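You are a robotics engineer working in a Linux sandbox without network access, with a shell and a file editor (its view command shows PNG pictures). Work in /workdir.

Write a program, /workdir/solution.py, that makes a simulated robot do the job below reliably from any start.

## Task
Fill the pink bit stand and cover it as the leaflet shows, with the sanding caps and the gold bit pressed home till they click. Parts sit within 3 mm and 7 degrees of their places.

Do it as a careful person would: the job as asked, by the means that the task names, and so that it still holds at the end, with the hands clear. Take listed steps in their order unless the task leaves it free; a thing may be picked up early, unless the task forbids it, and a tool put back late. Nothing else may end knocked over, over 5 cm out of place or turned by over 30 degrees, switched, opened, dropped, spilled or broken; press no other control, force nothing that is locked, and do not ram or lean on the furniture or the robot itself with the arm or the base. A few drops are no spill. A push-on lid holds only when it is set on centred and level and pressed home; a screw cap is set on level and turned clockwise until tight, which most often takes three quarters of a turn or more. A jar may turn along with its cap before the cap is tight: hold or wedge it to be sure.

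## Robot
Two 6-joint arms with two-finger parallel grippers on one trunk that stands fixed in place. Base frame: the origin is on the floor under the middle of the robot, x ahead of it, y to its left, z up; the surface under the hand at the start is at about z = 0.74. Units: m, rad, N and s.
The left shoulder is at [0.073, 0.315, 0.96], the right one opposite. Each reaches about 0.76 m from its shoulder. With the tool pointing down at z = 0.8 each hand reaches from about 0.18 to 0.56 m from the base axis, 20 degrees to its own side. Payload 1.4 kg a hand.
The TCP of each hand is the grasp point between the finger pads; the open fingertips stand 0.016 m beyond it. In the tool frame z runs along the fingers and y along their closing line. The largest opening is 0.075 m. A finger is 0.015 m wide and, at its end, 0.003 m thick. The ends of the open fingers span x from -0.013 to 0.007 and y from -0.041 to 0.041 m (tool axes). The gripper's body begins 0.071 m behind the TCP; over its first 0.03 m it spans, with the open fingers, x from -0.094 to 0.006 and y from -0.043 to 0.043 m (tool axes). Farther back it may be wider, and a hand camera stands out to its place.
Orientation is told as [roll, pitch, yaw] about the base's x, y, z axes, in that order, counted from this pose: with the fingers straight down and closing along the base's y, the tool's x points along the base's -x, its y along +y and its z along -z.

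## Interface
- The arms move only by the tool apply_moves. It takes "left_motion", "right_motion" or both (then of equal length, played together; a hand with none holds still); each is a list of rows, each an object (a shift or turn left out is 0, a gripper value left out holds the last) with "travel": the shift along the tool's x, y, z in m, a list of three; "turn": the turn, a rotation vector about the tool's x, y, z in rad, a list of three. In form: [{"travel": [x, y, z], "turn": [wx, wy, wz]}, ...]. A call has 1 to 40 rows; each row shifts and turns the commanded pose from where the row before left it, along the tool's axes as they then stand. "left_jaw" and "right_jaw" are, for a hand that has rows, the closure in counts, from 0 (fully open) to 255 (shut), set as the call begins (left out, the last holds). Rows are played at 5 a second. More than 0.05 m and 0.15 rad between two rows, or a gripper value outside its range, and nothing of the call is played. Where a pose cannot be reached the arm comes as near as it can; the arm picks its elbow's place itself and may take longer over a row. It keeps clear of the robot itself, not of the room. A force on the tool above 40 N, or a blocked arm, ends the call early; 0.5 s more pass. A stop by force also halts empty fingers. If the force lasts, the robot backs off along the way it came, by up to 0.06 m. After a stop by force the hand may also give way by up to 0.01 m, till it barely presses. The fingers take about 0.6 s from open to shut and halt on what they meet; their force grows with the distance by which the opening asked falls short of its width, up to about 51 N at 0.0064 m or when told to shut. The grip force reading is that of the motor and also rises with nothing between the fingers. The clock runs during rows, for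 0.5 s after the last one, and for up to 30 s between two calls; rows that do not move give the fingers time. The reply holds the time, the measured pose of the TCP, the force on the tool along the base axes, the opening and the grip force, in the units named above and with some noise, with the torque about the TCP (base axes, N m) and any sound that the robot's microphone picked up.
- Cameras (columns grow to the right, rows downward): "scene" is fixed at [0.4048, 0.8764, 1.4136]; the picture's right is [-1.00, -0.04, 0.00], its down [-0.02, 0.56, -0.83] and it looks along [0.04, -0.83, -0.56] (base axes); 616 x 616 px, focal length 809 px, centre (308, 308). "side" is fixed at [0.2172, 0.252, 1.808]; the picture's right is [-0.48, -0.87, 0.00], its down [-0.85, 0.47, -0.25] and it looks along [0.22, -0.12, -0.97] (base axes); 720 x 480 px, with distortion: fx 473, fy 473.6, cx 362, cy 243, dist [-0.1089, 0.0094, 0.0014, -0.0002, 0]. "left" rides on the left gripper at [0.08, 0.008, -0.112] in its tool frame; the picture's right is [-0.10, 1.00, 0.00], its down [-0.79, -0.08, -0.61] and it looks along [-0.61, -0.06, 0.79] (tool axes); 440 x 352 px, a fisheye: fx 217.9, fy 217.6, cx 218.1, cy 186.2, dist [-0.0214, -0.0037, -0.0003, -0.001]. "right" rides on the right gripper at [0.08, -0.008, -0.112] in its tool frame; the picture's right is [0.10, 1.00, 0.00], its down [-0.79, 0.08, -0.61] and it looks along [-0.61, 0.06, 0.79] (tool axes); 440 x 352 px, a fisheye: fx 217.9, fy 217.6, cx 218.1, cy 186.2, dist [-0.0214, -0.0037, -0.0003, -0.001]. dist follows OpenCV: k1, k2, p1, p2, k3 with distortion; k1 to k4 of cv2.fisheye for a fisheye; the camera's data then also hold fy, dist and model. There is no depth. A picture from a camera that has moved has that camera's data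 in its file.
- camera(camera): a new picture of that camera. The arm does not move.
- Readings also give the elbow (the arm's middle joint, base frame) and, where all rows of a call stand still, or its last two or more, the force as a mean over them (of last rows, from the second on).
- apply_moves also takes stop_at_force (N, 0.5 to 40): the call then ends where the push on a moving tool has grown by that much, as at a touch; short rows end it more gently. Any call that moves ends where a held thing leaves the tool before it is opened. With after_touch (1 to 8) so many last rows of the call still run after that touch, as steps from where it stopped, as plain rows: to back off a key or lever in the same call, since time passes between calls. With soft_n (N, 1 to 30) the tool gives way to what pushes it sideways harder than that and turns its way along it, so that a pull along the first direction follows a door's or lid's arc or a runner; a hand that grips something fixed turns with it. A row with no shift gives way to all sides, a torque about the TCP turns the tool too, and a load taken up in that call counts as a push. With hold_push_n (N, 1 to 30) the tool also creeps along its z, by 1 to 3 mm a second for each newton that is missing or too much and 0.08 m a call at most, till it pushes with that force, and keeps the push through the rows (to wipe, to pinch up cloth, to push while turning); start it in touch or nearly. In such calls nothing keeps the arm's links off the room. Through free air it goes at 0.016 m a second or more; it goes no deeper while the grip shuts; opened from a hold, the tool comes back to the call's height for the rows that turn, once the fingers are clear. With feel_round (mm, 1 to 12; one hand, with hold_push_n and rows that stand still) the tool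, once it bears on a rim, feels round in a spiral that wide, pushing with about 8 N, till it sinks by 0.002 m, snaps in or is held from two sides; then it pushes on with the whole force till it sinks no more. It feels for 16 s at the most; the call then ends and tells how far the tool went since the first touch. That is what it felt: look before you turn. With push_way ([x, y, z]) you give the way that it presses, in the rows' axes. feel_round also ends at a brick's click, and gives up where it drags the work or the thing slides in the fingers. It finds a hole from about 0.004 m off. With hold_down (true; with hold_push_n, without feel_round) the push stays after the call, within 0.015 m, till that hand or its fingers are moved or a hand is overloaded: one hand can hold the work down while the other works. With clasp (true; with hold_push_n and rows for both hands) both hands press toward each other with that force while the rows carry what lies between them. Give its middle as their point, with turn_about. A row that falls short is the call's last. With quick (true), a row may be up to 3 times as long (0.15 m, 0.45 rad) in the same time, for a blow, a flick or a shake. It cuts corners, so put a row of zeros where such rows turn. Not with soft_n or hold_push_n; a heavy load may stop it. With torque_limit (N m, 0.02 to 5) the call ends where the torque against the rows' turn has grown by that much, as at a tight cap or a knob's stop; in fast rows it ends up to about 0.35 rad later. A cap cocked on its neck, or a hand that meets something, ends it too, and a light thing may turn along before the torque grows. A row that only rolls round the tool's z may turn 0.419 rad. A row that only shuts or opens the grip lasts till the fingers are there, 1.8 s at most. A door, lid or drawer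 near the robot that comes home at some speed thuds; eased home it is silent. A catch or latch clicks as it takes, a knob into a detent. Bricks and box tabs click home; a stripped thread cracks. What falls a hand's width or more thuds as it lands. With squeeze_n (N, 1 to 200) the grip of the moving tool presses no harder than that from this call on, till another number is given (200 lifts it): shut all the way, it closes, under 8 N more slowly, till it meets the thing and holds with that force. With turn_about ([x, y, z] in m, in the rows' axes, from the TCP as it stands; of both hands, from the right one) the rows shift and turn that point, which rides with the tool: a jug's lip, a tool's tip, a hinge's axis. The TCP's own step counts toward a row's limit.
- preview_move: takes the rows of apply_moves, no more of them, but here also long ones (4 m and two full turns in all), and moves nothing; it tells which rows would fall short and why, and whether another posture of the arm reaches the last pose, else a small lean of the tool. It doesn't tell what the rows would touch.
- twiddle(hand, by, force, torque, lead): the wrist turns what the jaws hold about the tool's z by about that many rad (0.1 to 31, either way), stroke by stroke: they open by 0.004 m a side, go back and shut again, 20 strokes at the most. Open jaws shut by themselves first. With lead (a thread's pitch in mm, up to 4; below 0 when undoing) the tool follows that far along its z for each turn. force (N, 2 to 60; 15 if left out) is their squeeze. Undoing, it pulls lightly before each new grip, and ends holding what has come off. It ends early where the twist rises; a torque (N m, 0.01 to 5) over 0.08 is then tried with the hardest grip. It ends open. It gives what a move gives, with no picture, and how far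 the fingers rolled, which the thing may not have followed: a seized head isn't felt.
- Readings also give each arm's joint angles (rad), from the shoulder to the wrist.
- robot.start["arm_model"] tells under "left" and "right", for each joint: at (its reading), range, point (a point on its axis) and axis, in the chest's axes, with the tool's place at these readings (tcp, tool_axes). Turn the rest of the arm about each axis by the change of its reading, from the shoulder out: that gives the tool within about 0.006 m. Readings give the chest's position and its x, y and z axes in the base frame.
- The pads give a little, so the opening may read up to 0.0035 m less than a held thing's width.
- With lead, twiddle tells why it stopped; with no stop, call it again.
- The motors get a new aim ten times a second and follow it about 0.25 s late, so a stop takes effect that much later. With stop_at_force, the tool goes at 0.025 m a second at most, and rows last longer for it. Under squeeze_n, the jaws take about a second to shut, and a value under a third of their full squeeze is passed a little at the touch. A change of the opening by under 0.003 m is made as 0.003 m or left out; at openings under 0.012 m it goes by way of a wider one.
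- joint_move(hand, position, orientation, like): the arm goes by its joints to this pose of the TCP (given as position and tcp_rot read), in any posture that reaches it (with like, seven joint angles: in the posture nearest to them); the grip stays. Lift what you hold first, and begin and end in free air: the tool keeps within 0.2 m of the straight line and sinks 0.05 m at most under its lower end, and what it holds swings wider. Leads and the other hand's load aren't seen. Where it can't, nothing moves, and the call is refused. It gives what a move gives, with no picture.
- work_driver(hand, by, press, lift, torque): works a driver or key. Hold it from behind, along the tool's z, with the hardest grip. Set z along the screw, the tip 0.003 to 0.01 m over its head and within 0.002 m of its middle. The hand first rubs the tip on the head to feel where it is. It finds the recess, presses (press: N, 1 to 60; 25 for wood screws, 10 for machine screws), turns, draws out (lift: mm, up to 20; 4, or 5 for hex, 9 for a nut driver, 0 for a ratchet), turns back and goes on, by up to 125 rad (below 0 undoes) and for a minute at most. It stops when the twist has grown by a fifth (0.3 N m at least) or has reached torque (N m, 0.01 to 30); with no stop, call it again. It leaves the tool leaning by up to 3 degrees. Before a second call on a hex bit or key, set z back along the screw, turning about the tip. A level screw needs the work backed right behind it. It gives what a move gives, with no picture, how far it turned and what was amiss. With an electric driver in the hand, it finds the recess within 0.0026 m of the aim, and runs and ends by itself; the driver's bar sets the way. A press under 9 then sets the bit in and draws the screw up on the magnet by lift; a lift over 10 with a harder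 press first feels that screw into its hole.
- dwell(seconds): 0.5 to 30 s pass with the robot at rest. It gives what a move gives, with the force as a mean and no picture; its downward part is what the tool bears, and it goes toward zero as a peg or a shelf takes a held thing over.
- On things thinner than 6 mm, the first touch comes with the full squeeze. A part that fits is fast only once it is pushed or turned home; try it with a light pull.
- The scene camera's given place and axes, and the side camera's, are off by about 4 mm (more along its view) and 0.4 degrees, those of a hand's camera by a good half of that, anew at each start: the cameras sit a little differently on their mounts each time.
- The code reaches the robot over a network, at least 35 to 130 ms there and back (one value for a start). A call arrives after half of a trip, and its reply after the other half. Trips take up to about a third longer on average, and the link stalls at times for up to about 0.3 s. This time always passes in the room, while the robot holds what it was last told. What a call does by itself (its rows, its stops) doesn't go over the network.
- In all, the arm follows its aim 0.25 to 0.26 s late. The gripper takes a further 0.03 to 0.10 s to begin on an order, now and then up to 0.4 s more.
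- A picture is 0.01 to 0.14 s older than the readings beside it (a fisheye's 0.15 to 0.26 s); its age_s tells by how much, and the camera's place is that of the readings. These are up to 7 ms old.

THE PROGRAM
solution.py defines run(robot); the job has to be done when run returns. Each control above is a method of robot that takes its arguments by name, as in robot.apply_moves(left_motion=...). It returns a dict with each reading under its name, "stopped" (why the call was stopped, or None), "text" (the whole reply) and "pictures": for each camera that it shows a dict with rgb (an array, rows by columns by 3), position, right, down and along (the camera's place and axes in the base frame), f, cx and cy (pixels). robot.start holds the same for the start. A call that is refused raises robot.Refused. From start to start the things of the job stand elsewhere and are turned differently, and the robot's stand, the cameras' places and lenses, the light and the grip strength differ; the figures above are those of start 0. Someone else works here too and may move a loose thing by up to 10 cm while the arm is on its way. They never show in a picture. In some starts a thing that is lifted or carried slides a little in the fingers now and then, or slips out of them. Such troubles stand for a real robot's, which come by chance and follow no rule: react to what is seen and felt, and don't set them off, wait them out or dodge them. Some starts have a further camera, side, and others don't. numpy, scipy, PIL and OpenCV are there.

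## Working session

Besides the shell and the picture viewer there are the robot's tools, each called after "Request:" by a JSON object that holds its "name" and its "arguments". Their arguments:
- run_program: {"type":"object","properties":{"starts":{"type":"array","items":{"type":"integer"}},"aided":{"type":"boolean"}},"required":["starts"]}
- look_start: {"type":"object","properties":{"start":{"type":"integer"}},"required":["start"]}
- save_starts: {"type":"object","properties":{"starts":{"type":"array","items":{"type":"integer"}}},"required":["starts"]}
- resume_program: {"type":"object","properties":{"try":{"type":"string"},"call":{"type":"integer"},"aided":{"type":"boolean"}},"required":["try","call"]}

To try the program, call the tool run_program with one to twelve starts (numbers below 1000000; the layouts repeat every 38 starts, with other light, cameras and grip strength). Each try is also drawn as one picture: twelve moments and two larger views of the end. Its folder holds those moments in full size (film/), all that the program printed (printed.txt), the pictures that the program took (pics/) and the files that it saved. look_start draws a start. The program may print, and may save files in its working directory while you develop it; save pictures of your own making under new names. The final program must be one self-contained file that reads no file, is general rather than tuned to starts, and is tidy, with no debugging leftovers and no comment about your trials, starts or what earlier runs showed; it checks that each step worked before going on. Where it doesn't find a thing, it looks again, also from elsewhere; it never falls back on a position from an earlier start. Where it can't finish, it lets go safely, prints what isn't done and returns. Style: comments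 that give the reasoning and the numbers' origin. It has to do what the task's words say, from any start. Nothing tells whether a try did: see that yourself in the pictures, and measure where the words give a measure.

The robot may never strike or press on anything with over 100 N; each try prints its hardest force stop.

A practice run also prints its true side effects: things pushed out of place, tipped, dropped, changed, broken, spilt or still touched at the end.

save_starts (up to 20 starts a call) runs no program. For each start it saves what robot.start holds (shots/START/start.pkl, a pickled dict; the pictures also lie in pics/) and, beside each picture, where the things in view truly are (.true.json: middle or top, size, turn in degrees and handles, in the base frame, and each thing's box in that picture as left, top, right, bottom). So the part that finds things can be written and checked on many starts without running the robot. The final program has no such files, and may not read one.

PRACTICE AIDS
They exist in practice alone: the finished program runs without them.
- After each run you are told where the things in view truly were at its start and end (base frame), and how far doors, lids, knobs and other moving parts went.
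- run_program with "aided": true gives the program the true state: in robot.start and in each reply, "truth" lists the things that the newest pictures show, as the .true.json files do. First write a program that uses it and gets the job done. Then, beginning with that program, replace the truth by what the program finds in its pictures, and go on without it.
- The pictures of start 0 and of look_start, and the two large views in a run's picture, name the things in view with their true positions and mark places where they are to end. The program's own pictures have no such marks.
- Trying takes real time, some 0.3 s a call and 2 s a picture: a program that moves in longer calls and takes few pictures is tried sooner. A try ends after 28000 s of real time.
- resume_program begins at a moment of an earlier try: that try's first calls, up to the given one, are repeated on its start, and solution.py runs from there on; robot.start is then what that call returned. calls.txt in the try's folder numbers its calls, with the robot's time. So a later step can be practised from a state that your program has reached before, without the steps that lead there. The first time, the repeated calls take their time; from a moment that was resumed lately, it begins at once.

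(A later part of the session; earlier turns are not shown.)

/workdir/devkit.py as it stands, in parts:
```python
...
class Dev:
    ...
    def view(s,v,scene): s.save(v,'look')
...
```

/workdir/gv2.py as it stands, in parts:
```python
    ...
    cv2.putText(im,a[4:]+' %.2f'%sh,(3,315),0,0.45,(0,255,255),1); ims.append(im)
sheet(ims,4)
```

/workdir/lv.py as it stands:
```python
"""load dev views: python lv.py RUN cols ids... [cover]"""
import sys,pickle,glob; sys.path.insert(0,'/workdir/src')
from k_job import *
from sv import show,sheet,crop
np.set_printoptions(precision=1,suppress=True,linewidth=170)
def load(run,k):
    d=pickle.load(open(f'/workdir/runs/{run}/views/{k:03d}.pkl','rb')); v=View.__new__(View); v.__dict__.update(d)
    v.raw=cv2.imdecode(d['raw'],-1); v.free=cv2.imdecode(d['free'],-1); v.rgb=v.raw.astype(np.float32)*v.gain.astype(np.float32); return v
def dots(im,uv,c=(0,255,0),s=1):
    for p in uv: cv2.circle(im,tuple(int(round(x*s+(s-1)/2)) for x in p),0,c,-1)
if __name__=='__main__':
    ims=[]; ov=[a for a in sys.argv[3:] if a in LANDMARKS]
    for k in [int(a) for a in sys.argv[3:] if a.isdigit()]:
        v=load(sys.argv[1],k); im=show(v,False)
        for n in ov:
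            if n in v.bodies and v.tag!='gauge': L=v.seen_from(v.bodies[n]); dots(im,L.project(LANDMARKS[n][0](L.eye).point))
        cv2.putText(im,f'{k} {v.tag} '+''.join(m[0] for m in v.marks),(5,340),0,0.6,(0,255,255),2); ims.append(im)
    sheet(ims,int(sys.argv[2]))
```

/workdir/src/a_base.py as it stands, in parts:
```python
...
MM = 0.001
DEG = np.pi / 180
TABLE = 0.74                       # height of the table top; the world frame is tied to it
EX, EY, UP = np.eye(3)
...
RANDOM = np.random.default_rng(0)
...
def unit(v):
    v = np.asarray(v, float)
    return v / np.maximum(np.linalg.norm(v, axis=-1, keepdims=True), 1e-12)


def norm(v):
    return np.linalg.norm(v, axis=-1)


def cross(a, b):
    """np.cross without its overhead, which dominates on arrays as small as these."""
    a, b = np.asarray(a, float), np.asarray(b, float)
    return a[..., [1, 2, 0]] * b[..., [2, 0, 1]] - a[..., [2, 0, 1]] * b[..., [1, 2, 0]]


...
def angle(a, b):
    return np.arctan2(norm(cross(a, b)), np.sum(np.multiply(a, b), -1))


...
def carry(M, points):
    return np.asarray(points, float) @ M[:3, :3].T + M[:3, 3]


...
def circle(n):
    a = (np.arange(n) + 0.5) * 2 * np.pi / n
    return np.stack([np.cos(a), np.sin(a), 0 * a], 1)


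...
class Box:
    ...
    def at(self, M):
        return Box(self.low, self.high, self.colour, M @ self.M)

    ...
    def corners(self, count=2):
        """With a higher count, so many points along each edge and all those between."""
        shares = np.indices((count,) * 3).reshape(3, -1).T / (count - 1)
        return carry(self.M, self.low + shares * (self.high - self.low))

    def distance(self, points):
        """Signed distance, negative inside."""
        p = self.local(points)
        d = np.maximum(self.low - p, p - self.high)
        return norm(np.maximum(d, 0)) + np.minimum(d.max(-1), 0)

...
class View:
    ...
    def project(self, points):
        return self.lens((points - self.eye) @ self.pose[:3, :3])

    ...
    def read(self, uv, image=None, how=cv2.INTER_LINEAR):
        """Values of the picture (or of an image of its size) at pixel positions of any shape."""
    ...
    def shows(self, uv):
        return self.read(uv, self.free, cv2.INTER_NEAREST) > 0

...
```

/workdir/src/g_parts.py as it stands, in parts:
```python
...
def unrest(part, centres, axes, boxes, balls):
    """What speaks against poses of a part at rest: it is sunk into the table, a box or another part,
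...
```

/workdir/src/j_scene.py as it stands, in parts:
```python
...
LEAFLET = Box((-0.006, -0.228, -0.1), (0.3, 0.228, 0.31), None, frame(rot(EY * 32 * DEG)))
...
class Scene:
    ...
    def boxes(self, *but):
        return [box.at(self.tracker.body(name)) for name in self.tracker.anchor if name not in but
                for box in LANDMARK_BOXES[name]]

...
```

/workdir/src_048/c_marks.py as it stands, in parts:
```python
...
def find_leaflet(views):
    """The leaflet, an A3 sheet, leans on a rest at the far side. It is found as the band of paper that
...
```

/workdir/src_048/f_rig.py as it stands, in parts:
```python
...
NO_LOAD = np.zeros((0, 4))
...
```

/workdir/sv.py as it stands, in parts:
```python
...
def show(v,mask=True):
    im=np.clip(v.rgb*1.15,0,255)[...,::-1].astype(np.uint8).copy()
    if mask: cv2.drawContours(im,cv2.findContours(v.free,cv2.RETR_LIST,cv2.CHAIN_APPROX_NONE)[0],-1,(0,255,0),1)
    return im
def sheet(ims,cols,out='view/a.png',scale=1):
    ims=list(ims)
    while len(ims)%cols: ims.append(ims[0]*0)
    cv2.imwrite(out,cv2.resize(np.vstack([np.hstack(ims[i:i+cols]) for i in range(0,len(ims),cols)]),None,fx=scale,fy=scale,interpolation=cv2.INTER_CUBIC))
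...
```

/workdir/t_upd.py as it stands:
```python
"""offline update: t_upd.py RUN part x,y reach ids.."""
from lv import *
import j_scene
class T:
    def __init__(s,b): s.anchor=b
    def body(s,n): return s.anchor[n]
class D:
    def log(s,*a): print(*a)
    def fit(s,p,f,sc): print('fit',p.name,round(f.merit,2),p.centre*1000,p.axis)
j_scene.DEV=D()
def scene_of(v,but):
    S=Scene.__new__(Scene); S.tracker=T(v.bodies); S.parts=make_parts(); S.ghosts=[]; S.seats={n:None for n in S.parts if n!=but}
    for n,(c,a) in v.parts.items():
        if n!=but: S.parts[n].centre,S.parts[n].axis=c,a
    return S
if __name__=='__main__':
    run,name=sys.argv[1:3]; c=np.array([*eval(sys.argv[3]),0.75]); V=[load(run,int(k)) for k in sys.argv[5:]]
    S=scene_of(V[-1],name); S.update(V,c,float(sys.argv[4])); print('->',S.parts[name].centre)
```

View /workdir/view/a.png

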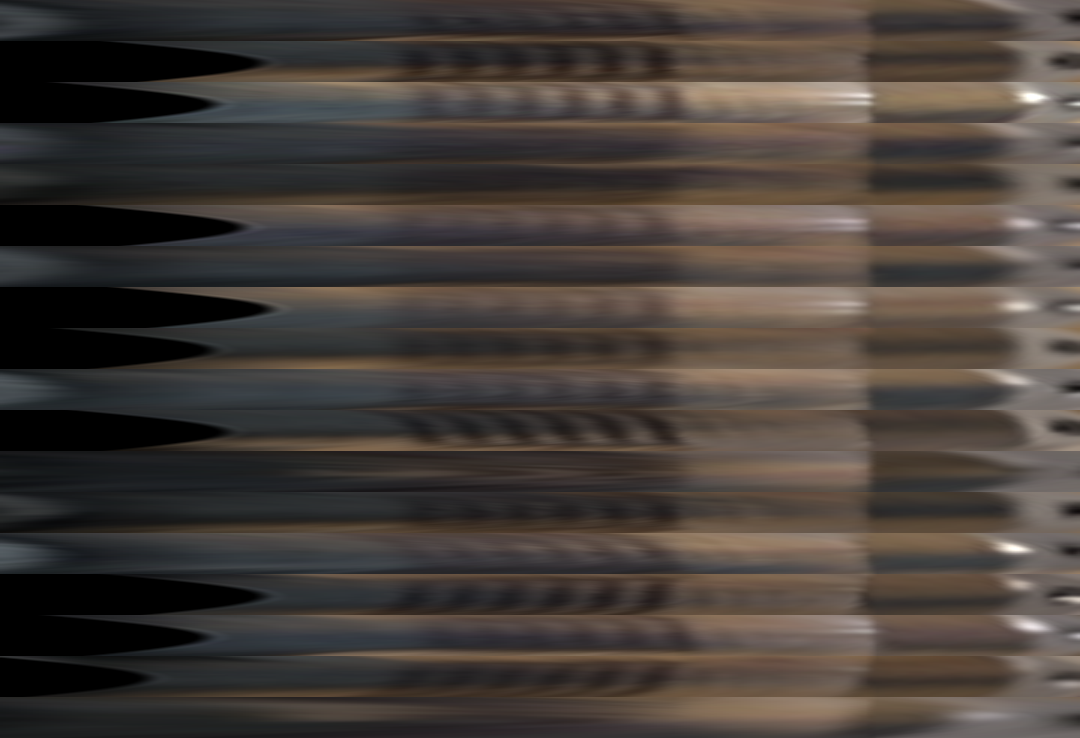

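```bash
cd /workdir && cat > hf.py <<'E'
from lv import *
import time
from t_upd import scene_of
HEIGHTS=np.array([3,13,23,33,43,53,63,73,80,85,90,96,100,104])*MM
def rod_scores(view,part,centres,axes,blur,detail=False):
    image=cv2.GaussianBlur(np.log(view.rgb+20),(0,0),blur)
    spine=centres[:,None]+(HEIGHTS-part.middle)[:,None]*axes[:,None]
    side=unit(cross(axes,centres-view.eye)); facing=cross(axes,side); facing*=np.sign(np.sum(facing*(view.eye-centres),1))[:,None]
    radii=np.interp(HEIGHTS,*part.profile.T)[:,None]
    uv=view.project(spine+np.array([-1,1])[:,None,None,None]*radii*side[:,None])
    normal=unit(uv[1]-uv[0])*1.2*blur
    over,along=(norm(view.read(uv+way,image)-view.read(uv-way,image)) for way in (normal,normal[...,::-1]*(1,-1)))
    edge=((over-along)/(over+along+0.08)*view.shows(uv))
    e=0.5*edge.mean((0,2))+0.5*edge.min(0).mean(1)
    # ends
    ends=centres[:,None]+np.array([-1,1])[:,None]*part.middle*axes[:,None]
    near=np.sign(np.sum(axes*(view.eye-centres),1))[:,None]*np.array([-1,1])
    r=part.profile[[0,-1],1][:,None]
    # the far rim of the near end, the near rim of the far end
    p=ends-near[...,None]*r*facing[:,None]
    uv2=view.project(p); run=unit(view.project(p+MM*axes[:,None])-uv2)*1.2*blur
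    over,along=(norm(view.read(uv2+way,image)-view.read(uv2-way,image)) for way in (run,run[...,::-1]*(1,-1)))
    end=((over-along)/(over+along+0.08)*view.shows(uv2)).mean(1)
    # mirror strip
    top=unit(facing+0.8*(UP-axes[:,2:]*axes))
    uv3=view.project(spine+radii*top[:,None]); c=view.read(uv3,image)
    hue=np.hypot(c[...,0]-c[...,1]-0.04,c[...,2]-c[...,1])
    pale=((np.exp(-(hue/0.12)**2)*np.clip((c.mean(-1)-4.5)/0.3,0,1)-0.4)*view.shows(uv3)).mean(1)*(1-axes[:,2]**2)
    hs=np.arange(53,78,2)*MM
    uv4=view.project(centres[:,None]+(hs-part.middle)[:,None]*axes[:,None]+part.radius*facing[:,None])
    g=view.read(uv4,image).mean(-1); ring=(np.tanh((g[:,:-2:2]+g[:,2::2]-2*g[:,1::2])/0.2)*view.shows(uv4[:,1::2])).mean(1)
    if detail: return np.c_[e,end,pale,ring]
    return e+0.1*end+0.3*pale+0.3*ring
def truth(v):
    t=v.truth['handpiece']; y=np.radians(t['yaw']+90); tl=np.radians(t['tilt'])
    return carry(v.X,t['centre']),v.X[:3,:3]@np.array([np.cos(y)*np.sin(tl),np.sin(y)*np.sin(tl),np.cos(tl)])
def rest(part,centres,axes,boxes):
    """lower onto whatever is under"""
    beads=centres[:,None]+part.beads[:,:1]*axes[:,None]
    floor=np.full(beads.shape[:2],TABLE)
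    for box in boxes:
        top=box.corners()[:,2].max(); over=box.distance(beads*(1,1,0)+UP*(top-MM))<0; floor[over]=np.maximum(floor[over],top)
    centres=centres.copy(); centres[:,2]=floor.max(1)+np.where(axes[:,2]>0.5,part.middle,part.radius); return centres
def find(views,part,boxes,centre,reach):
    n=16000
    a=RANDOM.uniform(0,2*np.pi,n); axes=np.c_[np.cos(a),np.sin(a),0*a]; axes[::4]=UP
    centres=rest(part,centre+RANDOM.uniform(-reach,reach,(n,3)),axes,boxes)
    rounds=12
    for k,(blur,ds) in enumerate(zip(np.geomspace(2.2,0.7,rounds),np.geomspace(5*MM,0.2*MM,rounds))):
        s=np.mean([rod_scores(v,part,centres,axes,blur) for v in views],0)
        best=np.argsort(-s)[:600]; s=s[best]-unrest(part,centres[best],axes[best],boxes,NO_LOAD); o=np.argsort(-s)[:max(int(200*0.65**k),6)]; best=best[o]; s=s[o]
        centres,axes=centres[best],axes[best]
        if k==rounds-1: break
        m=1500 if k<3 else 500; parent=np.arange(m)%len(centres); size=RANDOM.uniform(0.3,1.3,(m,1))
        new=unit(axes[parent]+size*ds/0.06*RANDOM.normal(size=(m,3))*(1,1,0.5))
        c=centres[parent]+size*ds*(RANDOM.normal(size=(m,3))*(1,1,0.4)+2.5*RANDOM.normal(size=(m,1))*axes[parent]*(1,1,0))
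        if k<7: new[(RANDOM.random(m)<0.25)&(np.abs(new[:,2])<0.5)]*=-1
        centres,axes=np.r_[centres,c],np.r_[axes,new]
    return s[0],centres[0],axes[0]
if __name__=='__main__':
  ims=[]
  for s in (0,3,5,8,11,14,17,20,23,26):
    run=f'049_start{s}'
    for ids in ((22,23,24,25),(26,27,28,29)):
        V=[load(run,k) for k in ids]; S=scene_of(V[-1],'handpiece'); part=S.parts['handpiece']; c,a=truth(V[-1]); c0,a0=truth(V[0])
        t0=time.time(); m,fc,fa=find(V,part,S.boxes(),c+RANDOM.uniform(-0.08,0.08,3),0.15)
        d=np.mean([rod_scores(v,part,fc[None],fa[None],0.7,True)[0] for v in V],0)
        print(s,ids[0],f'merit {m:.2f}','err',(fc-c)*1000,f'{angle(fa,a)/DEG:.0f} deg','up' if a[2]>0.5 else 'lying','moved' if norm(c-c0)>0.005 else '',d*10,f'{time.time()-t0:.1f}s')
E
OMP_NUM_THREADS=1 python hf.py
```

```text
0 22 merit 0.45 err [81.7 98.6  0.4] 161 deg lying  [ 3.9 -1.1  2.6 -0.3] 0.9s
0 26 merit 0.55 err [74.1 43.4  3.8] 12 deg lying  [4.6 0.6 3.  0. ] 0.8s
3 22 merit 0.52 err [ 89.4 111.6 -44.7] 86 deg up  [ 4.8 -1.1  1.9  0.1] 0.8s
3 26 merit 0.39 err [ 87.7  85.1 -46.9] 88 deg up  [ 3.5 -1.7  2.   0.1] 0.8s
5 22 merit 0.49 err [231.7  49.  -64.5] 90 deg up  [ 4.3 -0.1  2.   0. ] 0.8s
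5 26 merit 0.49 err [-1.   0.4 -0.1] 175 deg lying  [3.4 1.6 2.7 1.7] 0.9s
8 22 merit 0.58 err [ 90.6  76.9 -47.6] 92 deg up  [ 5.  -0.1  2.7  0. ] 0.8s
8 26 merit 0.40 err [ 93.7 106.6 -45.6] 96 deg up moved [ 3.8 -0.5  1.3  0.2] 0.8s
11 22 merit 0.43 err [ 28.  -22.9   5.3] 170 deg lying  [3.4 0.9 2.7 0. ] 0.8s
11 26 merit 0.78 err [ 0.9 -0.5  1. ] 177 deg lying  [3.  5.  4.6 9.6] 0.8s
14 22 merit 0.56 err [76.   9.7  4.2] 61 deg lying  [ 5.1 -1.9  2.3 -0. ] 0.8s
14 26 merit 0.64 err [ 64.7 145.7   2.3] 114 deg lying  [ 5.9 -1.6  2.2 -0. ] 0.8s
17 22 merit 0.50 err [-0.7  2.6 -1.4] 1 deg up  [ 2.3  3.8 -0.   8. ] 0.8s
17 26 merit 0.32 err [ 1.9  2.2 -1.2] 5 deg up  [ 2.1  2.5 -0.   3. ] 0.8s
20 22 merit 0.46 err [71.4 46.8  4.3] 178 deg lying  [4.3 0.8 0.8 0. ] 0.8s
20 26 merit 0.48 err [69.8 29.4  6.2] 6 deg lying  [ 4.6 -2.   1.5  0. ] 0.8s
23 22 merit 0.62 err [ 30.  210.6   3.3] 175 deg lying  [5.9 1.4 0.8 0. ] 0.9s
23 26 merit 0.74 err [ 0.6  0.7 -0.5] 179 deg lying  [3.4 1.8 3.5 9.5] 0.9s
26 22 merit 0.45 err [-0.1  0.3 -0.8] 0 deg up  [ 2.6  3.3 -0.   5.4] 0.9s
26 26 merit 0.48 err [169.9  67.1 -42.2] 88 deg up moved [ 4.2 -0.   2.1  0. ] 0.9s
```

```bash
cd /workdir && sed -n 270,314p src/c_marks.py; cat > /tmp/e.py <<'E'
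t=open('/workdir/hf.py').read()
t=t.replace("def find(views,part,boxes,centre,reach):","def find(views,part,boxes,centre,reach,leaflet):")
t=t.replace("    rounds=12\n","    rounds=12\n    keep=leaflet.distance(centres)>0; centres,axes=centres[keep],axes[keep]; boxes=boxes+[leaflet]\n")
t=t.replace("    run=f'049_start{s}'\n","    run=f'049_start{s}'; leaflet=LEAFLET.at(find_leaflet([load(run,k) for k in range(1,11)]))\n")
t=t.replace(",0.15)\n",",0.15,leaflet)\n")
t=t.replace("return e+0.1*end+0.3*pale+0.3*ring","return np.minimum(e,0.2+0.3*e)+0.15*end+0.3*pale+0.3*ring")
open('/workdir/hf.py','w').write(t)
E
python /tmp/e.py; OMP_NUM_THREADS=1 python hf.py
```

```text
def stand_guesses(view):
    """The footprint alone does not tell which end has the cup, so both ways are offered."""
    votes = 2.0 * stand_likeness(view.rgb) - 1
    score, M = find_shape([(view, votes)], 0.012, STAND_BOXES[0], filled, np.arange(0, 180, 3) * DEG, (-0.4, 0.35))
    middle = (STAND_BOXES[0].low[0] + STAND_BOXES[0].high[0]) / 2
    return [M, M @ frame(rot(UP * np.pi), (2 * middle, 0, 0))] if score > 0.3 else []


def tray_guesses(view):
    """The tray stands on the robot's left; the like plate on the right is not it. It begins square to the
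    table. Its footprint is nearly a square too, so each range of turns gets a guess of its own."""
    pictures = [(view, 2.0 * tray_likeness(view.rgb) - 1)]
    found = [find_shape(pictures, 0.012, TRAY_BOXES[0], filled, np.arange(turn - 20, turn + 21, 4) * DEG, (-0.05, 0.5))
             for turn in (0, -44, 44)]
    return [M for score, M in found if score > max(0.3, max(score for score, _ in found) - 0.1)]


def plate_guesses(view):
    """Part of the plate is seen through the cover, which makes it redder but leaves it dark."""
    c = view.rgb
    votes = 2.0 * ((c[..., 2] > 0.95 * c[..., 0]) & (c[..., 1] < 130)) - 1
    score, M = find_shape([(view, votes)], 0.006, PLATE_BOX, filled, np.arange(-24, 25, 3) * DEG, (-0.6, 0.0))
    return [M] if score > 0.3 else []


def cover_guesses(view):
    """The upper frame is the brighter and more often in sight; the cover may lean on the plate's edge."""
    purple = cv2.GaussianBlur(view.rgb @ PURPLE.astype(np.float32), (0, 0), 1)
    votes = np.clip(cv2.morphologyEx(purple, cv2.MORPH_TOPHAT, np.ones((7, 7))) / 10, 0, 1)
    score, M = find_shape([(view, cv2.GaussianBlur(votes, (0, 0), 1.5))], 0.062, COVER_BOX,
                          lambda d: (np.abs(d + MM) < 3 * MM) * 1.0, np.arange(0, 180, 3) * DEG, (-0.62, 0.35))
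    return [shifted(M, UP * 4 * MM)] if score > 0.15 else []


def find_leaflet(views):
    """The leaflet, an A3 sheet, leans on a rest at the far side. It is found as the band of paper that
    begins at its lower edge; returns the frame there, or None."""
    def paper(c):
        return np.clip((c[..., 2] / (c[..., 0] + 1) - 0.75) / 0.08, -1, 1) * (c[..., 1] > 90)

    score, M = find_shape([(view, paper(view.rgb)) for view in views], 0, Box((0, -0.21, 0), (0.6, 0.21, 0)),
                          lambda d: -np.sign(d) * (np.abs(d) < 0.016), np.arange(-16, 17, 2) * DEG, (-0.55, 0.35))
    return M if score > 0.25 else None
0 22 merit 0.56 err [0.3 0.9 0.3] 3 deg lying  [3.6 2.2 2.4 5. ] 0.9s
0 26 merit 0.77 err [ 0.9 -0.8  0.3] 1 deg lying  [3.6 5.1 3.6 9.7] 0.8s
3 22 merit 0.31 err [ 78.8  83.4 -42.4] 90 deg up  [2.8 1.2 1.2 0. ] 0.9s
3 26 merit 0.32 err [ 80.7  76.  -42.6] 85 deg up  [2.6 2.  1.8 0.1] 0.9s
5 22 merit 0.49 err [ 0.6  1.5 -1.7] 1 deg up  [ 2.7  2.6 -0.   7.2] 0.9s
5 26 merit 0.42 err [-0.9  0.3  0.1] 176 deg lying  [3.1 2.5 2.6 1.8] 0.9s
8 22 merit 0.50 err [-1.8 -0.1 -0.3] 1 deg up  [ 2.6  4.2 -0.   6.3] 0.9s
8 26 merit 0.40 err [-1.3 19.9 -0.3] 24 deg up moved [ 2.6  3.4 -0.   3.9] 0.9s
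11 22 merit 0.50 err [ 0.6 -0.5  0.7] 178 deg lying  [1.6 4.4 3.5 5.6] 0.8s
11 26 merit 0.78 err [ 1.1 -0.5  0.8] 176 deg lying  [2.9 4.9 4.5 9.7] 0.7s
14 22 merit 0.40 err [ 61.1 -16.8   7.7] 62 deg lying  [3.9 1.7 2.1 0. ] 0.7s
14 26 merit 0.38 err [ 40.5 161.   11.8] 105 deg lying  [4.4 0.2 2.  0. ] 0.8s
17 22 merit 0.52 err [-0.6  2.7 -1.3] 1 deg up  [ 2.2  4.2 -0.   8. ] 0.9s
17 26 merit 0.33 err [ 2.1  2.4 -1. ] 5 deg up  [ 2.   2.8 -0.   3.1] 0.9s
20 22 merit 0.65 err [ 0.5 -2.8  0.2] 174 deg lying  [2.9 3.  3.2 7.9] 0.8s
20 26 merit 0.67 err [ 0.9 -2.5 -0.3] 173 deg lying  [2.8 2.6 3.  9.2] 0.8s
23 22 merit 0.53 err [-2.4  2.1  2.5] 177 deg lying  [2.2 1.8 0.5 9.2] 0.7s
23 26 merit 0.65 err [ 0.3  1.  -0.4] 179 deg lying  [3.4 2.4 3.5 9.3] 0.8s
26 22 merit 0.46 err [ 0.   0.4 -0.9] 0 deg up  [ 2.5  3.5 -0.   5.5] 0.9s
26 26 merit 0.33 err [153.5  59.3 -40.8] 91 deg up moved [ 2.9  0.5  1.9 -0.1] 0.9s
```

```bash
cd /workdir && cat > /tmp/e.py <<'E'
t=open('/workdir/hf.py').read()
t=t.replace("return np.minimum(e,0.2+0.3*e)+0.15*end+0.3*pale+0.3*ring","return np.minimum(e,0.2+0.2*e)+0.2*end+0.25*pale+0.4*ring")
t=t.replace("part,S.boxes(),","part,[b for b in S.boxes() if b.high[0]-b.low[0]>0.035],")
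t=t.replace("        d=np.mean(","        for v in V[:1]:\n            im=show(v,False); dots(im,v.project(fc+np.linspace(-0.053,0.053,40)[:,None]*fa)); cv2.circle(im,tuple(v.project(fc+0.053*fa).astype(int).tolist()),4,(0,0,255),1); cv2.putText(im,f'{s} {ids[0]} {m:.2f}',(5,250),0,0.6,(0,255,255),2); ims.append(im[:260])\n        d=np.mean(")
t+="  sheet(ims,4)\n"
open('/workdir/hf.py','w').write(t)
E
python /tmp/e.py; OMP_NUM_THREADS=1 python hf.py
```

```text
0 22 merit 0.59 err [0.6 0.7 0.2] 3 deg lying  [3.5 2.9 2.3 5. ] 0.8s
0 26 merit 0.84 err [ 0.8 -0.8  0.4] 1 deg lying  [3.6 4.9 3.6 9.6] 0.7s
3 22 merit 0.50 err [-1.5 -0.4  0.3] 2 deg up  [ 1.8  3.1 -0.   6.8] 0.8s
3 26 merit 0.45 err [-0.1 -0.  -0.8] 1 deg up  [ 1.9  4.1 -0.   4.5] 0.8s
5 22 merit 0.55 err [ 0.4  1.5 -1.6] 1 deg up  [ 2.6  2.6 -0.   7.3] 0.9s
5 26 merit 0.41 err [-0.6 -0.6 -0.1] 177 deg lying  [2.8 3.  2.4 1.6] 0.9s
8 22 merit 0.56 err [-1.8 -0.1 -0.3] 1 deg up  [ 2.6  4.2 -0.   6.3] 0.8s
8 26 merit 0.44 err [-1.4 20.1 -0.3] 24 deg up moved [ 2.6  3.7 -0.   4. ] 0.8s
11 22 merit 0.56 err [ 0.6 -0.7  1. ] 178 deg lying  [1.7 4.2 3.5 5.6] 0.7s
11 26 merit 0.86 err [ 1.1 -0.6  1. ] 177 deg lying  [2.9 5.1 4.5 9.8] 0.6s
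14 22 merit 0.35 err [ 59.9 -15.3   8.6] 64 deg lying  [ 3.8  1.7  2.1 -0. ] 0.6s
14 26 merit 0.41 err [ 1.7  0.8 -0.5] 175 deg lying  [2.4 3.  2.4 2.6] 0.8s
17 22 merit 0.61 err [-0.1  2.6 -1.4] 1 deg up  [ 2.1  4.5 -0.   8.1] 0.8s
17 26 merit 0.37 err [ 1.8  2.  -1.1] 4 deg up  [ 1.9  3.  -0.   3.3] 0.9s
20 22 merit 0.71 err [ 0.5 -2.8  0.1] 174 deg lying  [3.  3.  3.2 8. ] 0.8s
20 26 merit 0.73 err [ 0.8 -2.5 -0.1] 173 deg lying  [2.8 3.  2.9 8.9] 0.8s
23 22 merit 0.63 err [-2.5  2.1  3.1] 176 deg lying  [2.  4.1 0.4 9.1] 0.6s
23 26 merit 0.71 err [ 0.1  1.2 -0.3] 178 deg lying  [3.3 2.5 3.5 9.3] 0.7s
26 22 merit 0.51 err [ 0.1  0.4 -0.9] 1 deg up  [ 2.5  3.5 -0.   5.5] 0.8s
26 26 merit 0.48 err [ 4.6  0.1 -2. ] 5 deg up moved [ 2.3  4.  -0.   5.5] 0.8s
```

View /workdir/view/a.png

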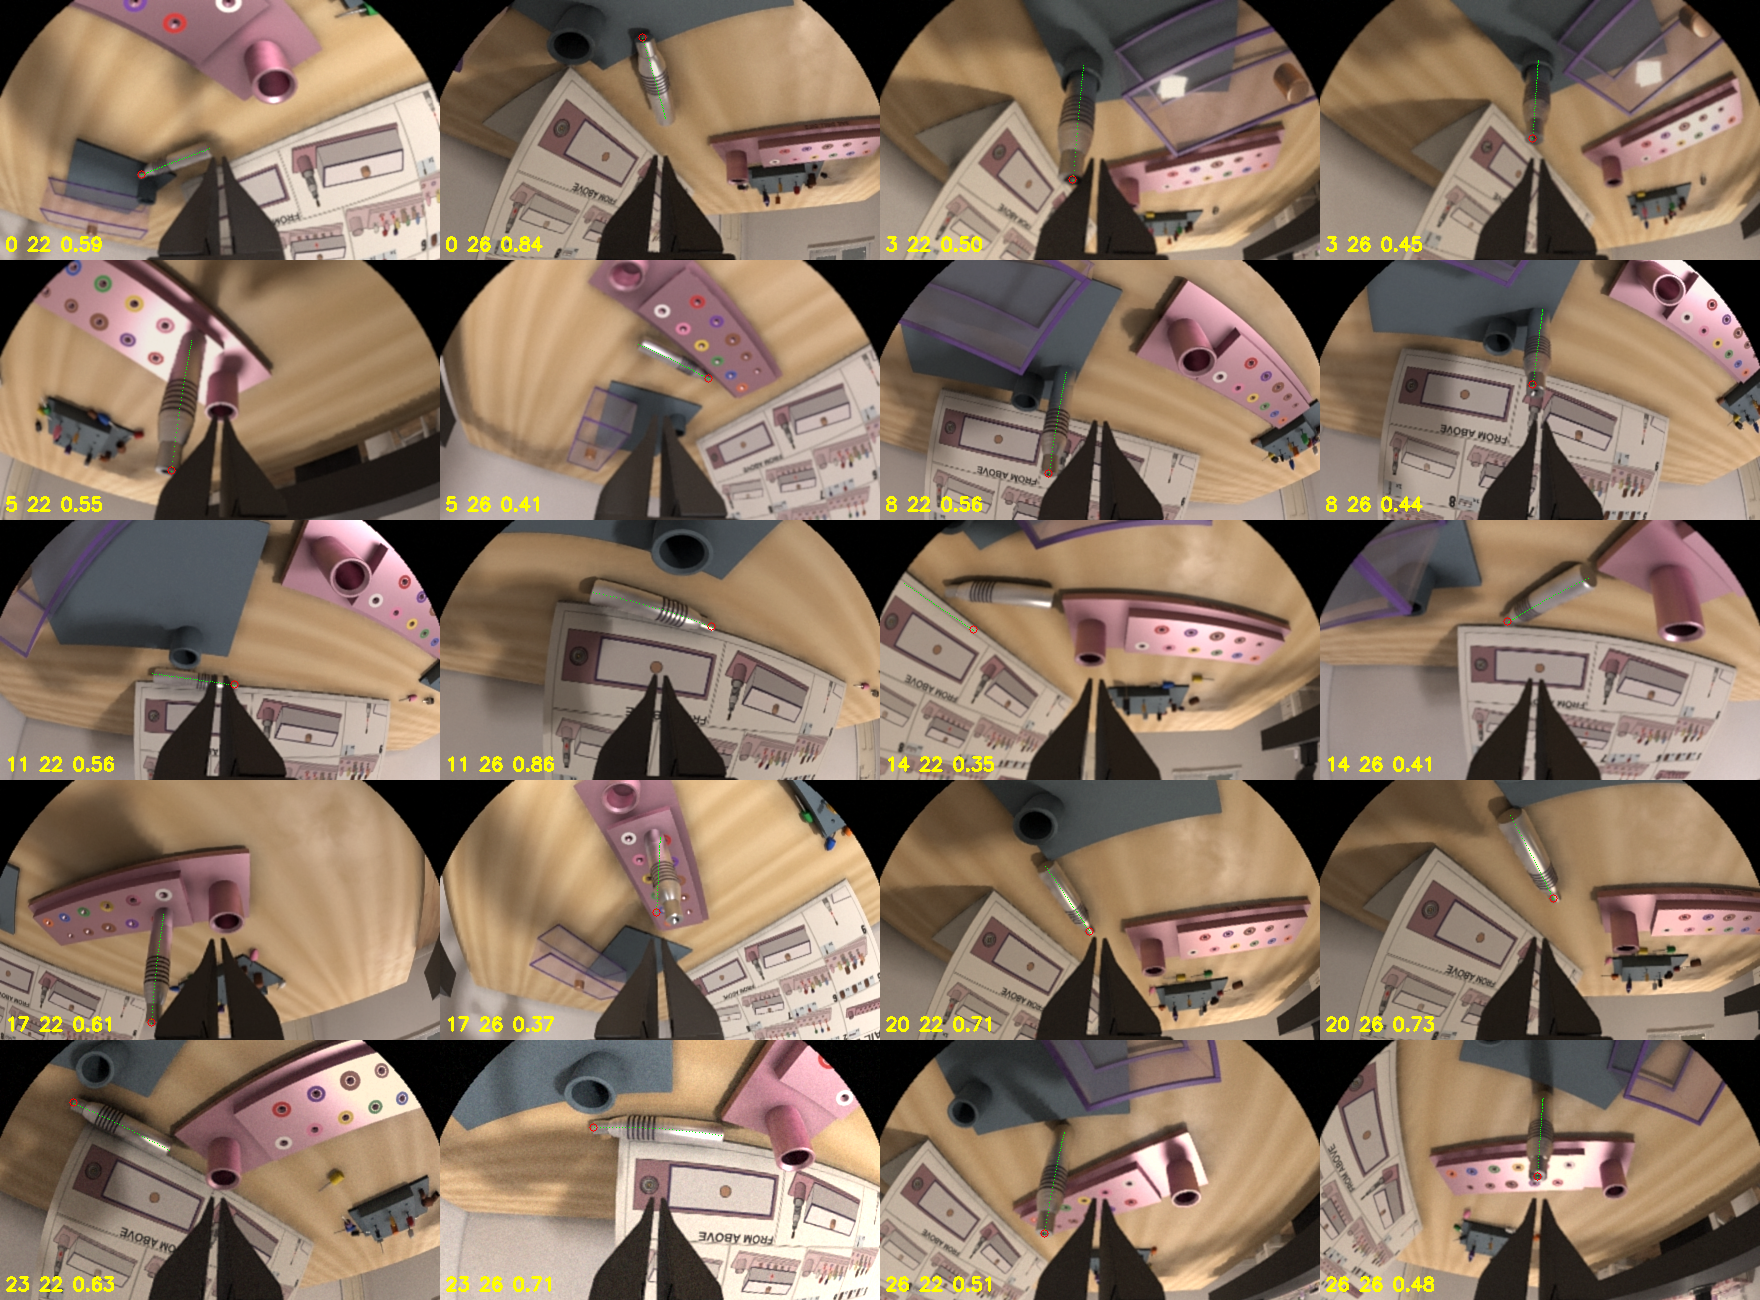

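```bash
cd /workdir && cat src/d_track.py | sed -n 75,185p; grep -n "def spin" -A12 src/b_arm.py; cat ed.py; cat t_tray.py
```

```text
        at = self.ARM[hand] + 48 + np.arange(6)
        kept = np.exp(-np.abs(turns) / SLACK_TRAVEL)
        self.P[at] *= kept[:, None]
        self.P[:, at] *= kept
        self.P[at, at] += (1 - kept ** 2) * SLACK ** 2
        self.x[at] *= kept
        self.apply(0)

    def loosen(self, name, spread):
        at = self.BODY[name] + np.arange(6)
        self.P[at, at] += np.square(spread)

    def slopes(self, hand, q, name):
        """A landmark's frame (for None: the hand's own), and how it seems to move for the hand's
        camera with each unknown."""
        arm, i = self.arms[hand], self.ARM[hand]
        frames = arm.chain(q, arm.true_links)
        frames.append(frames[-1] @ arm.true_mount)
        M = self.body(name) if name else frames[6]
        G = np.zeros((6, len(self.x)))
        into = -np.kron(np.eye(2), M[:3, :3].T)
        for k in range(8) if name else [7]:
            G[:, i + 6 * k:i + 6 * k + 6] = into @ twist_slopes(frames[k], M[:3, 3])
        G[:, i + 48:i + 54] = G[:, i + 6 * np.arange(6) + 3 + np.array(JOINT_AXES)]
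        if name:
            G[:, self.BODY[name]:self.BODY[name] + 6] = np.eye(6)
        return M, G

    def prominence(self, view, name):
        """How large a known landmark shows in a picture."""
        if name not in self.anchor:
            return 0
        local = view.seen_from(self.body(name))
        points = LANDMARKS[name][0](local.eye).point
        return np.mean(local.shows(local.project(points)) * local.scale(points))

    def match(self, view, hand, q, name):
        """Fit a landmark or the fingers; None if too little of it is in the picture."""
        M, G = self.slopes(hand, q, name)
        view.pose = self.camera(hand, q)
        local = view.seen_from(M)
        edges = LANDMARKS[name][0](local.eye) if name else finger_edges()
        if local.shows(local.project(edges.point)).sum() >= 25:
            return Match(local, edges, G @ self.P @ G.T)

    def learn(self, hand, q, name, match):
        """Move all unknowns so that the body lies before the camera as it was fitted."""
        for _ in range(2):
            M, G = self.slopes(hand, q, name)
            S = G @ self.P @ G.T
            gain = np.linalg.solve(S, G @ self.P).T
            self.apply(gain @ twist(inverse(M) @ self.camera(hand, q) @ match.seen))
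        self.P -= gain @ (S - match.spread) @ gain.T
        self.P = (self.P + self.P.T) / 2

    def place(self, name, M, spread=None):
        """Start a landmark afresh at a guessed place."""
        at = self.BODY[name] + np.arange(6)
        self.anchor[name] = M
        self.x[at], self.P[at], self.P[:, at] = 0, 0, 0
        self.loosen(name, SHOVED + (PROPPED if name == "cover" else ON_TABLE) if spread is None else spread)

    def explanations(self, view, hand, q, name):
        """Copies of the filter, in growing order of what they suppose has happened."""
        if name in self.anchor:
            yield [copy.deepcopy(self)]
            trial = copy.deepcopy(self)                  # the arm is off more than usual, or a nudge
            at = self.ARM[hand] + 48 + np.arange(6)
            trial.P[at, at] += (5 * SLACK) ** 2
            at = self.ARM[hand] + np.arange(48)
            trial.P[at, at] += (0.1 * self.build) ** 2
            trial.loosen(name, SHOVED / 4)
            yield [trial]
        view.pose = self.camera(hand, q)                 # not found yet, or carried off
        guesses = LANDMARKS[name][1](view)
        trials = [copy.deepcopy(self) for _ in guesses]
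        for trial, M in zip(trials, guesses):
            trial.place(name, M)
        yield trials

    def follow(self, view, hand, q, name):
        """Learn from one landmark in one picture. Returns whether it showed."""
        before = 0
        for trials in self.explanations(view, hand, q, name):
            fits = [(match, trial) for trial in trials if (match := trial.match(view, hand, q, name))]
            if not fits:
                break
            match, trial = max(fits, key=lambda fit: fit[0].support)
            afresh = not np.array_equal(trial.anchor[name], self.anchor.get(name))
            # In the right place some 0.5 to 0.85 of the edges agree, and in a wrong one under 0.4.
            enough = match.share > max(0.5, before + 0.2) and match.support > 14 if afresh else match.share > 0.42
            before = max(before, match.share * match.likely)
            if match.likely and enough:
                first = not self.anchor
                self.anchor, self.x, self.P = trial.anchor, trial.x, trial.P
                self.learn(hand, q, name, match)
                if first:
                    self.tie_world(name)
                return True
        return False

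    def tie_world(self, name):
        """Let the world's frame be the first landmark's, so that what has been found stays put while
        the arms are still being learnt."""
        at = self.BODY[name] + np.array([0, 1, 5])
        self.P -= self.P[:, at] @ np.linalg.solve(self.P[np.ix_(at, at)] + 1e-10 * np.eye(3), self.P[at])

    def see_fingers(self, view, hand, q):
        match = self.match(view, hand, q, None)
        if match and match.share > 0.55:
            self.learn(hand, q, None, match)
16:def spin(axis, angles):
17-    """Frames turned about one of their own axes, for an array of angles."""
18-    M = np.zeros(np.shape(angles) + (4, 4))
19-    a, b = (axis + 1) % 3, (axis + 2) % 3
20-    M[..., axis, axis] = M[..., 3, 3] = 1
21-    M[..., a, a] = M[..., b, b] = np.cos(angles)
22-    M[..., b, a] = np.sin(angles)
23-    M[..., a, b] = -M[..., b, a]
24-    return M
25-
26-
27-def twist_slopes(M, point):
28-    """Shift of a point and turn (world axes) for each of the six small motions of frame M."""
def sub(f,a,b):
    t=open('/workdir/src/'+f).read(); assert t.count(a)==1,(f,t.count(a),a); open('/workdir/src/'+f,'w').write(t.replace(a,b))
def between(f,a,b,new):
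    t=open('/workdir/src/'+f).read(); i=t.index(a); j=t.index(b,i) if b else len(t); open('/workdir/src/'+f,'w').write(t[:i]+new+t[j:])
import sys,glob,pickle,numpy as np
for r in sorted(sum((glob.glob('runs/'+a+'_*') for a in sys.argv[1:]),[])):
    fs=sorted(glob.glob(r+'/views/*.pkl'))
    if len(fs)<20: continue
    a=pickle.load(open(fs[15],'rb'))['bodies'].get('tray'); b=pickle.load(open(fs[-1],'rb'))['bodies'].get('tray')
    if a is None: continue
    M=np.linalg.inv(a)@b; print(r,'moved',round(np.linalg.norm(M[:2,3])*1000),'turn',round(np.degrees(np.arctan2(M[1,0],M[0,0]))),'draws',open(r+'/log.txt').read().count('\npin '))
```

```bash
cd /workdir && tail -3 runs/048_start1161/calls.txt | cut -c1-200; tail -3 runs/048_start1140/calls.txt | cut -c1-200; grep -l "resume" *.py | head; cat exp_g.py | head -40; sed -n 95,162p src/b_arm.py
```

```text
1483 2956.7 s apply_moves
1484 2956.8 s camera
1485 2963.0 s apply_moves
1651 3694.3 s apply_moves
1652 3694.4 s camera
1653 3699.1 s apply_moves
def work(self):
    self.scene.survey()
    names=[n for n,p in self.parts.items() if p.centre is not None and self.wedged(p)]
    DEV.log('wedged',names); print('wedged',names)
    for name in names:
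        for k in range(3):
            DEV.log("=====", name, k, "t", self.rig.reply["time_s"])
            if not attempt(self.install,self.parts[name]) and not persist(self.get_clear): persist(self.let_go)
            if name in self.done: break
Job.work=work
    the elbow cannot stretch is shared by its neighbours, so that the hand falls short and does not dip."""
    low, high = np.minimum(LOW_LIMIT + 0.01, present), np.maximum(HIGH_LIMIT - 0.01, present)
    return np.clip(q + np.maximum(low[2] - q[..., 2:3], 0) * (0, -0.5, 1, -0.5, 0, 0), low, high)


def reading_pose(reply, hand):
    roll, pitch, yaw = reply[hand + "_tcp_rot"]
    return frame(rot(UP * yaw) @ rot(EY * pitch) @ rot(EX * roll) @ DOWN_POSE, reply[hand + "_position"])


# ---------------------------------------------------------------- the shape of a hand
# From the robot's data and from pictures that one hand took of the other. A finger is a wedge:
# straight on the camera's side, flaring on the other, and thicker toward its root.

TIP, FINGER_EDGE, WIDE_OPEN = 0.016, 0.0065, 0.075
FINGER_Z = np.array([-0.071, -0.052, -0.046, -0.033, -0.012, 0.004, TIP])
FINGER_FLARE = np.array([-0.094, -0.094, -0.072, -0.050, -0.030, -0.016, -0.003])
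FINGER_THICK = np.array([0.030, 0.027, 0.023, 0.0165, 0.0075, 0.0046, 0.0025])
HAND_BOXES = [Box((-0.094, -0.050, -0.100), (0.007, 0.050, -0.062)),      # body
              Box((-0.076, -0.032, -0.200), (-0.012, 0.032, -0.100)),     # motor and roll joint
              Box((-0.012, -0.010, -0.130), (0.070, 0.010, -0.112)),      # camera's boom
              Box((0.070, -0.020, -0.137), (0.102, 0.020, -0.103))]       # camera
# A rougher cover of the same, to keep the two arms apart: x, y, z and radius.
HAND_BALLS = np.array([(-3, 0, 0, 20), (-15, 0, -28, 35), (-15, 25, -70, 42), (-15, -25, -70, 42), (-70, 25, -72, 42),
                       (-70, -25, -72, 42), (-44, 0, -125, 48), (-44, 0, -170, 50), (30, 0, -121, 25),
                       (86, 0, -120, 31)]) * MM


def within_pad(p):
    """How far points (tool frame) lie inside the fingers' side view; 0.7 is the cosine of the flare."""
    x, z = p[..., 0], p[..., 2]
    return np.minimum(np.minimum(FINGER_EDGE - x, TIP - z), 0.7 * (x - np.interp(z, FINGER_Z, FINGER_FLARE)))


def finger_distance(p, opening):
    """Signed distance of points (tool frame) from the nearer finger."""
    y, z = np.abs(p[..., 1]) - opening / 2, p[..., 2]
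    a = np.maximum(-within_pad(p), FINGER_Z[0] - z)
    b = np.maximum(-y, 0.95 * (y - np.interp(z, FINGER_Z, FINGER_THICK)))
    return np.hypot(np.maximum(a, 0), np.maximum(b, 0)) + np.minimum(np.maximum(a, b), 0)


def hand_distance(p, opening):
    d = finger_distance(p, opening)
    behind = p[..., 2] < -0.02
    d[behind] = np.min([d[behind]] + [box.distance(p[behind]) for box in HAND_BOXES], 0)
    return d


def shut_hand():
    """Points on the edges of a shut hand, dense at the fingertips, and how each moves as it opens."""
    rows = []
    for z in (TIP, 0.012, 0.007, 0.001, -0.005, -0.012, -0.022, -0.033, -0.046, -0.052):
        flare, thick = np.interp(z, FINGER_Z, FINGER_FLARE), np.interp(z, FINGER_Z, FINGER_THICK)
        rows += [(x, side * y, z, side / 2) for x in np.linspace(flare, FINGER_EDGE, 3)
                 for y in (0, thick) for side in (-1, 1)]
    for box in HAND_BOXES:
        xs, ys, zs = np.linspace(box.low, box.high, 3).T
        rows += [(x, y, z, 0) for x in xs for y in ys for z in zs]
    rows = np.array(rows)
    return rows[:, :3], rows[:, 3:] * EY


SHUT_HAND, HAND_SPREAD = shut_hand()


def hand_points(opening):
    return SHUT_HAND + np.asarray(opening)[..., None, None] * HAND_SPREAD
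```

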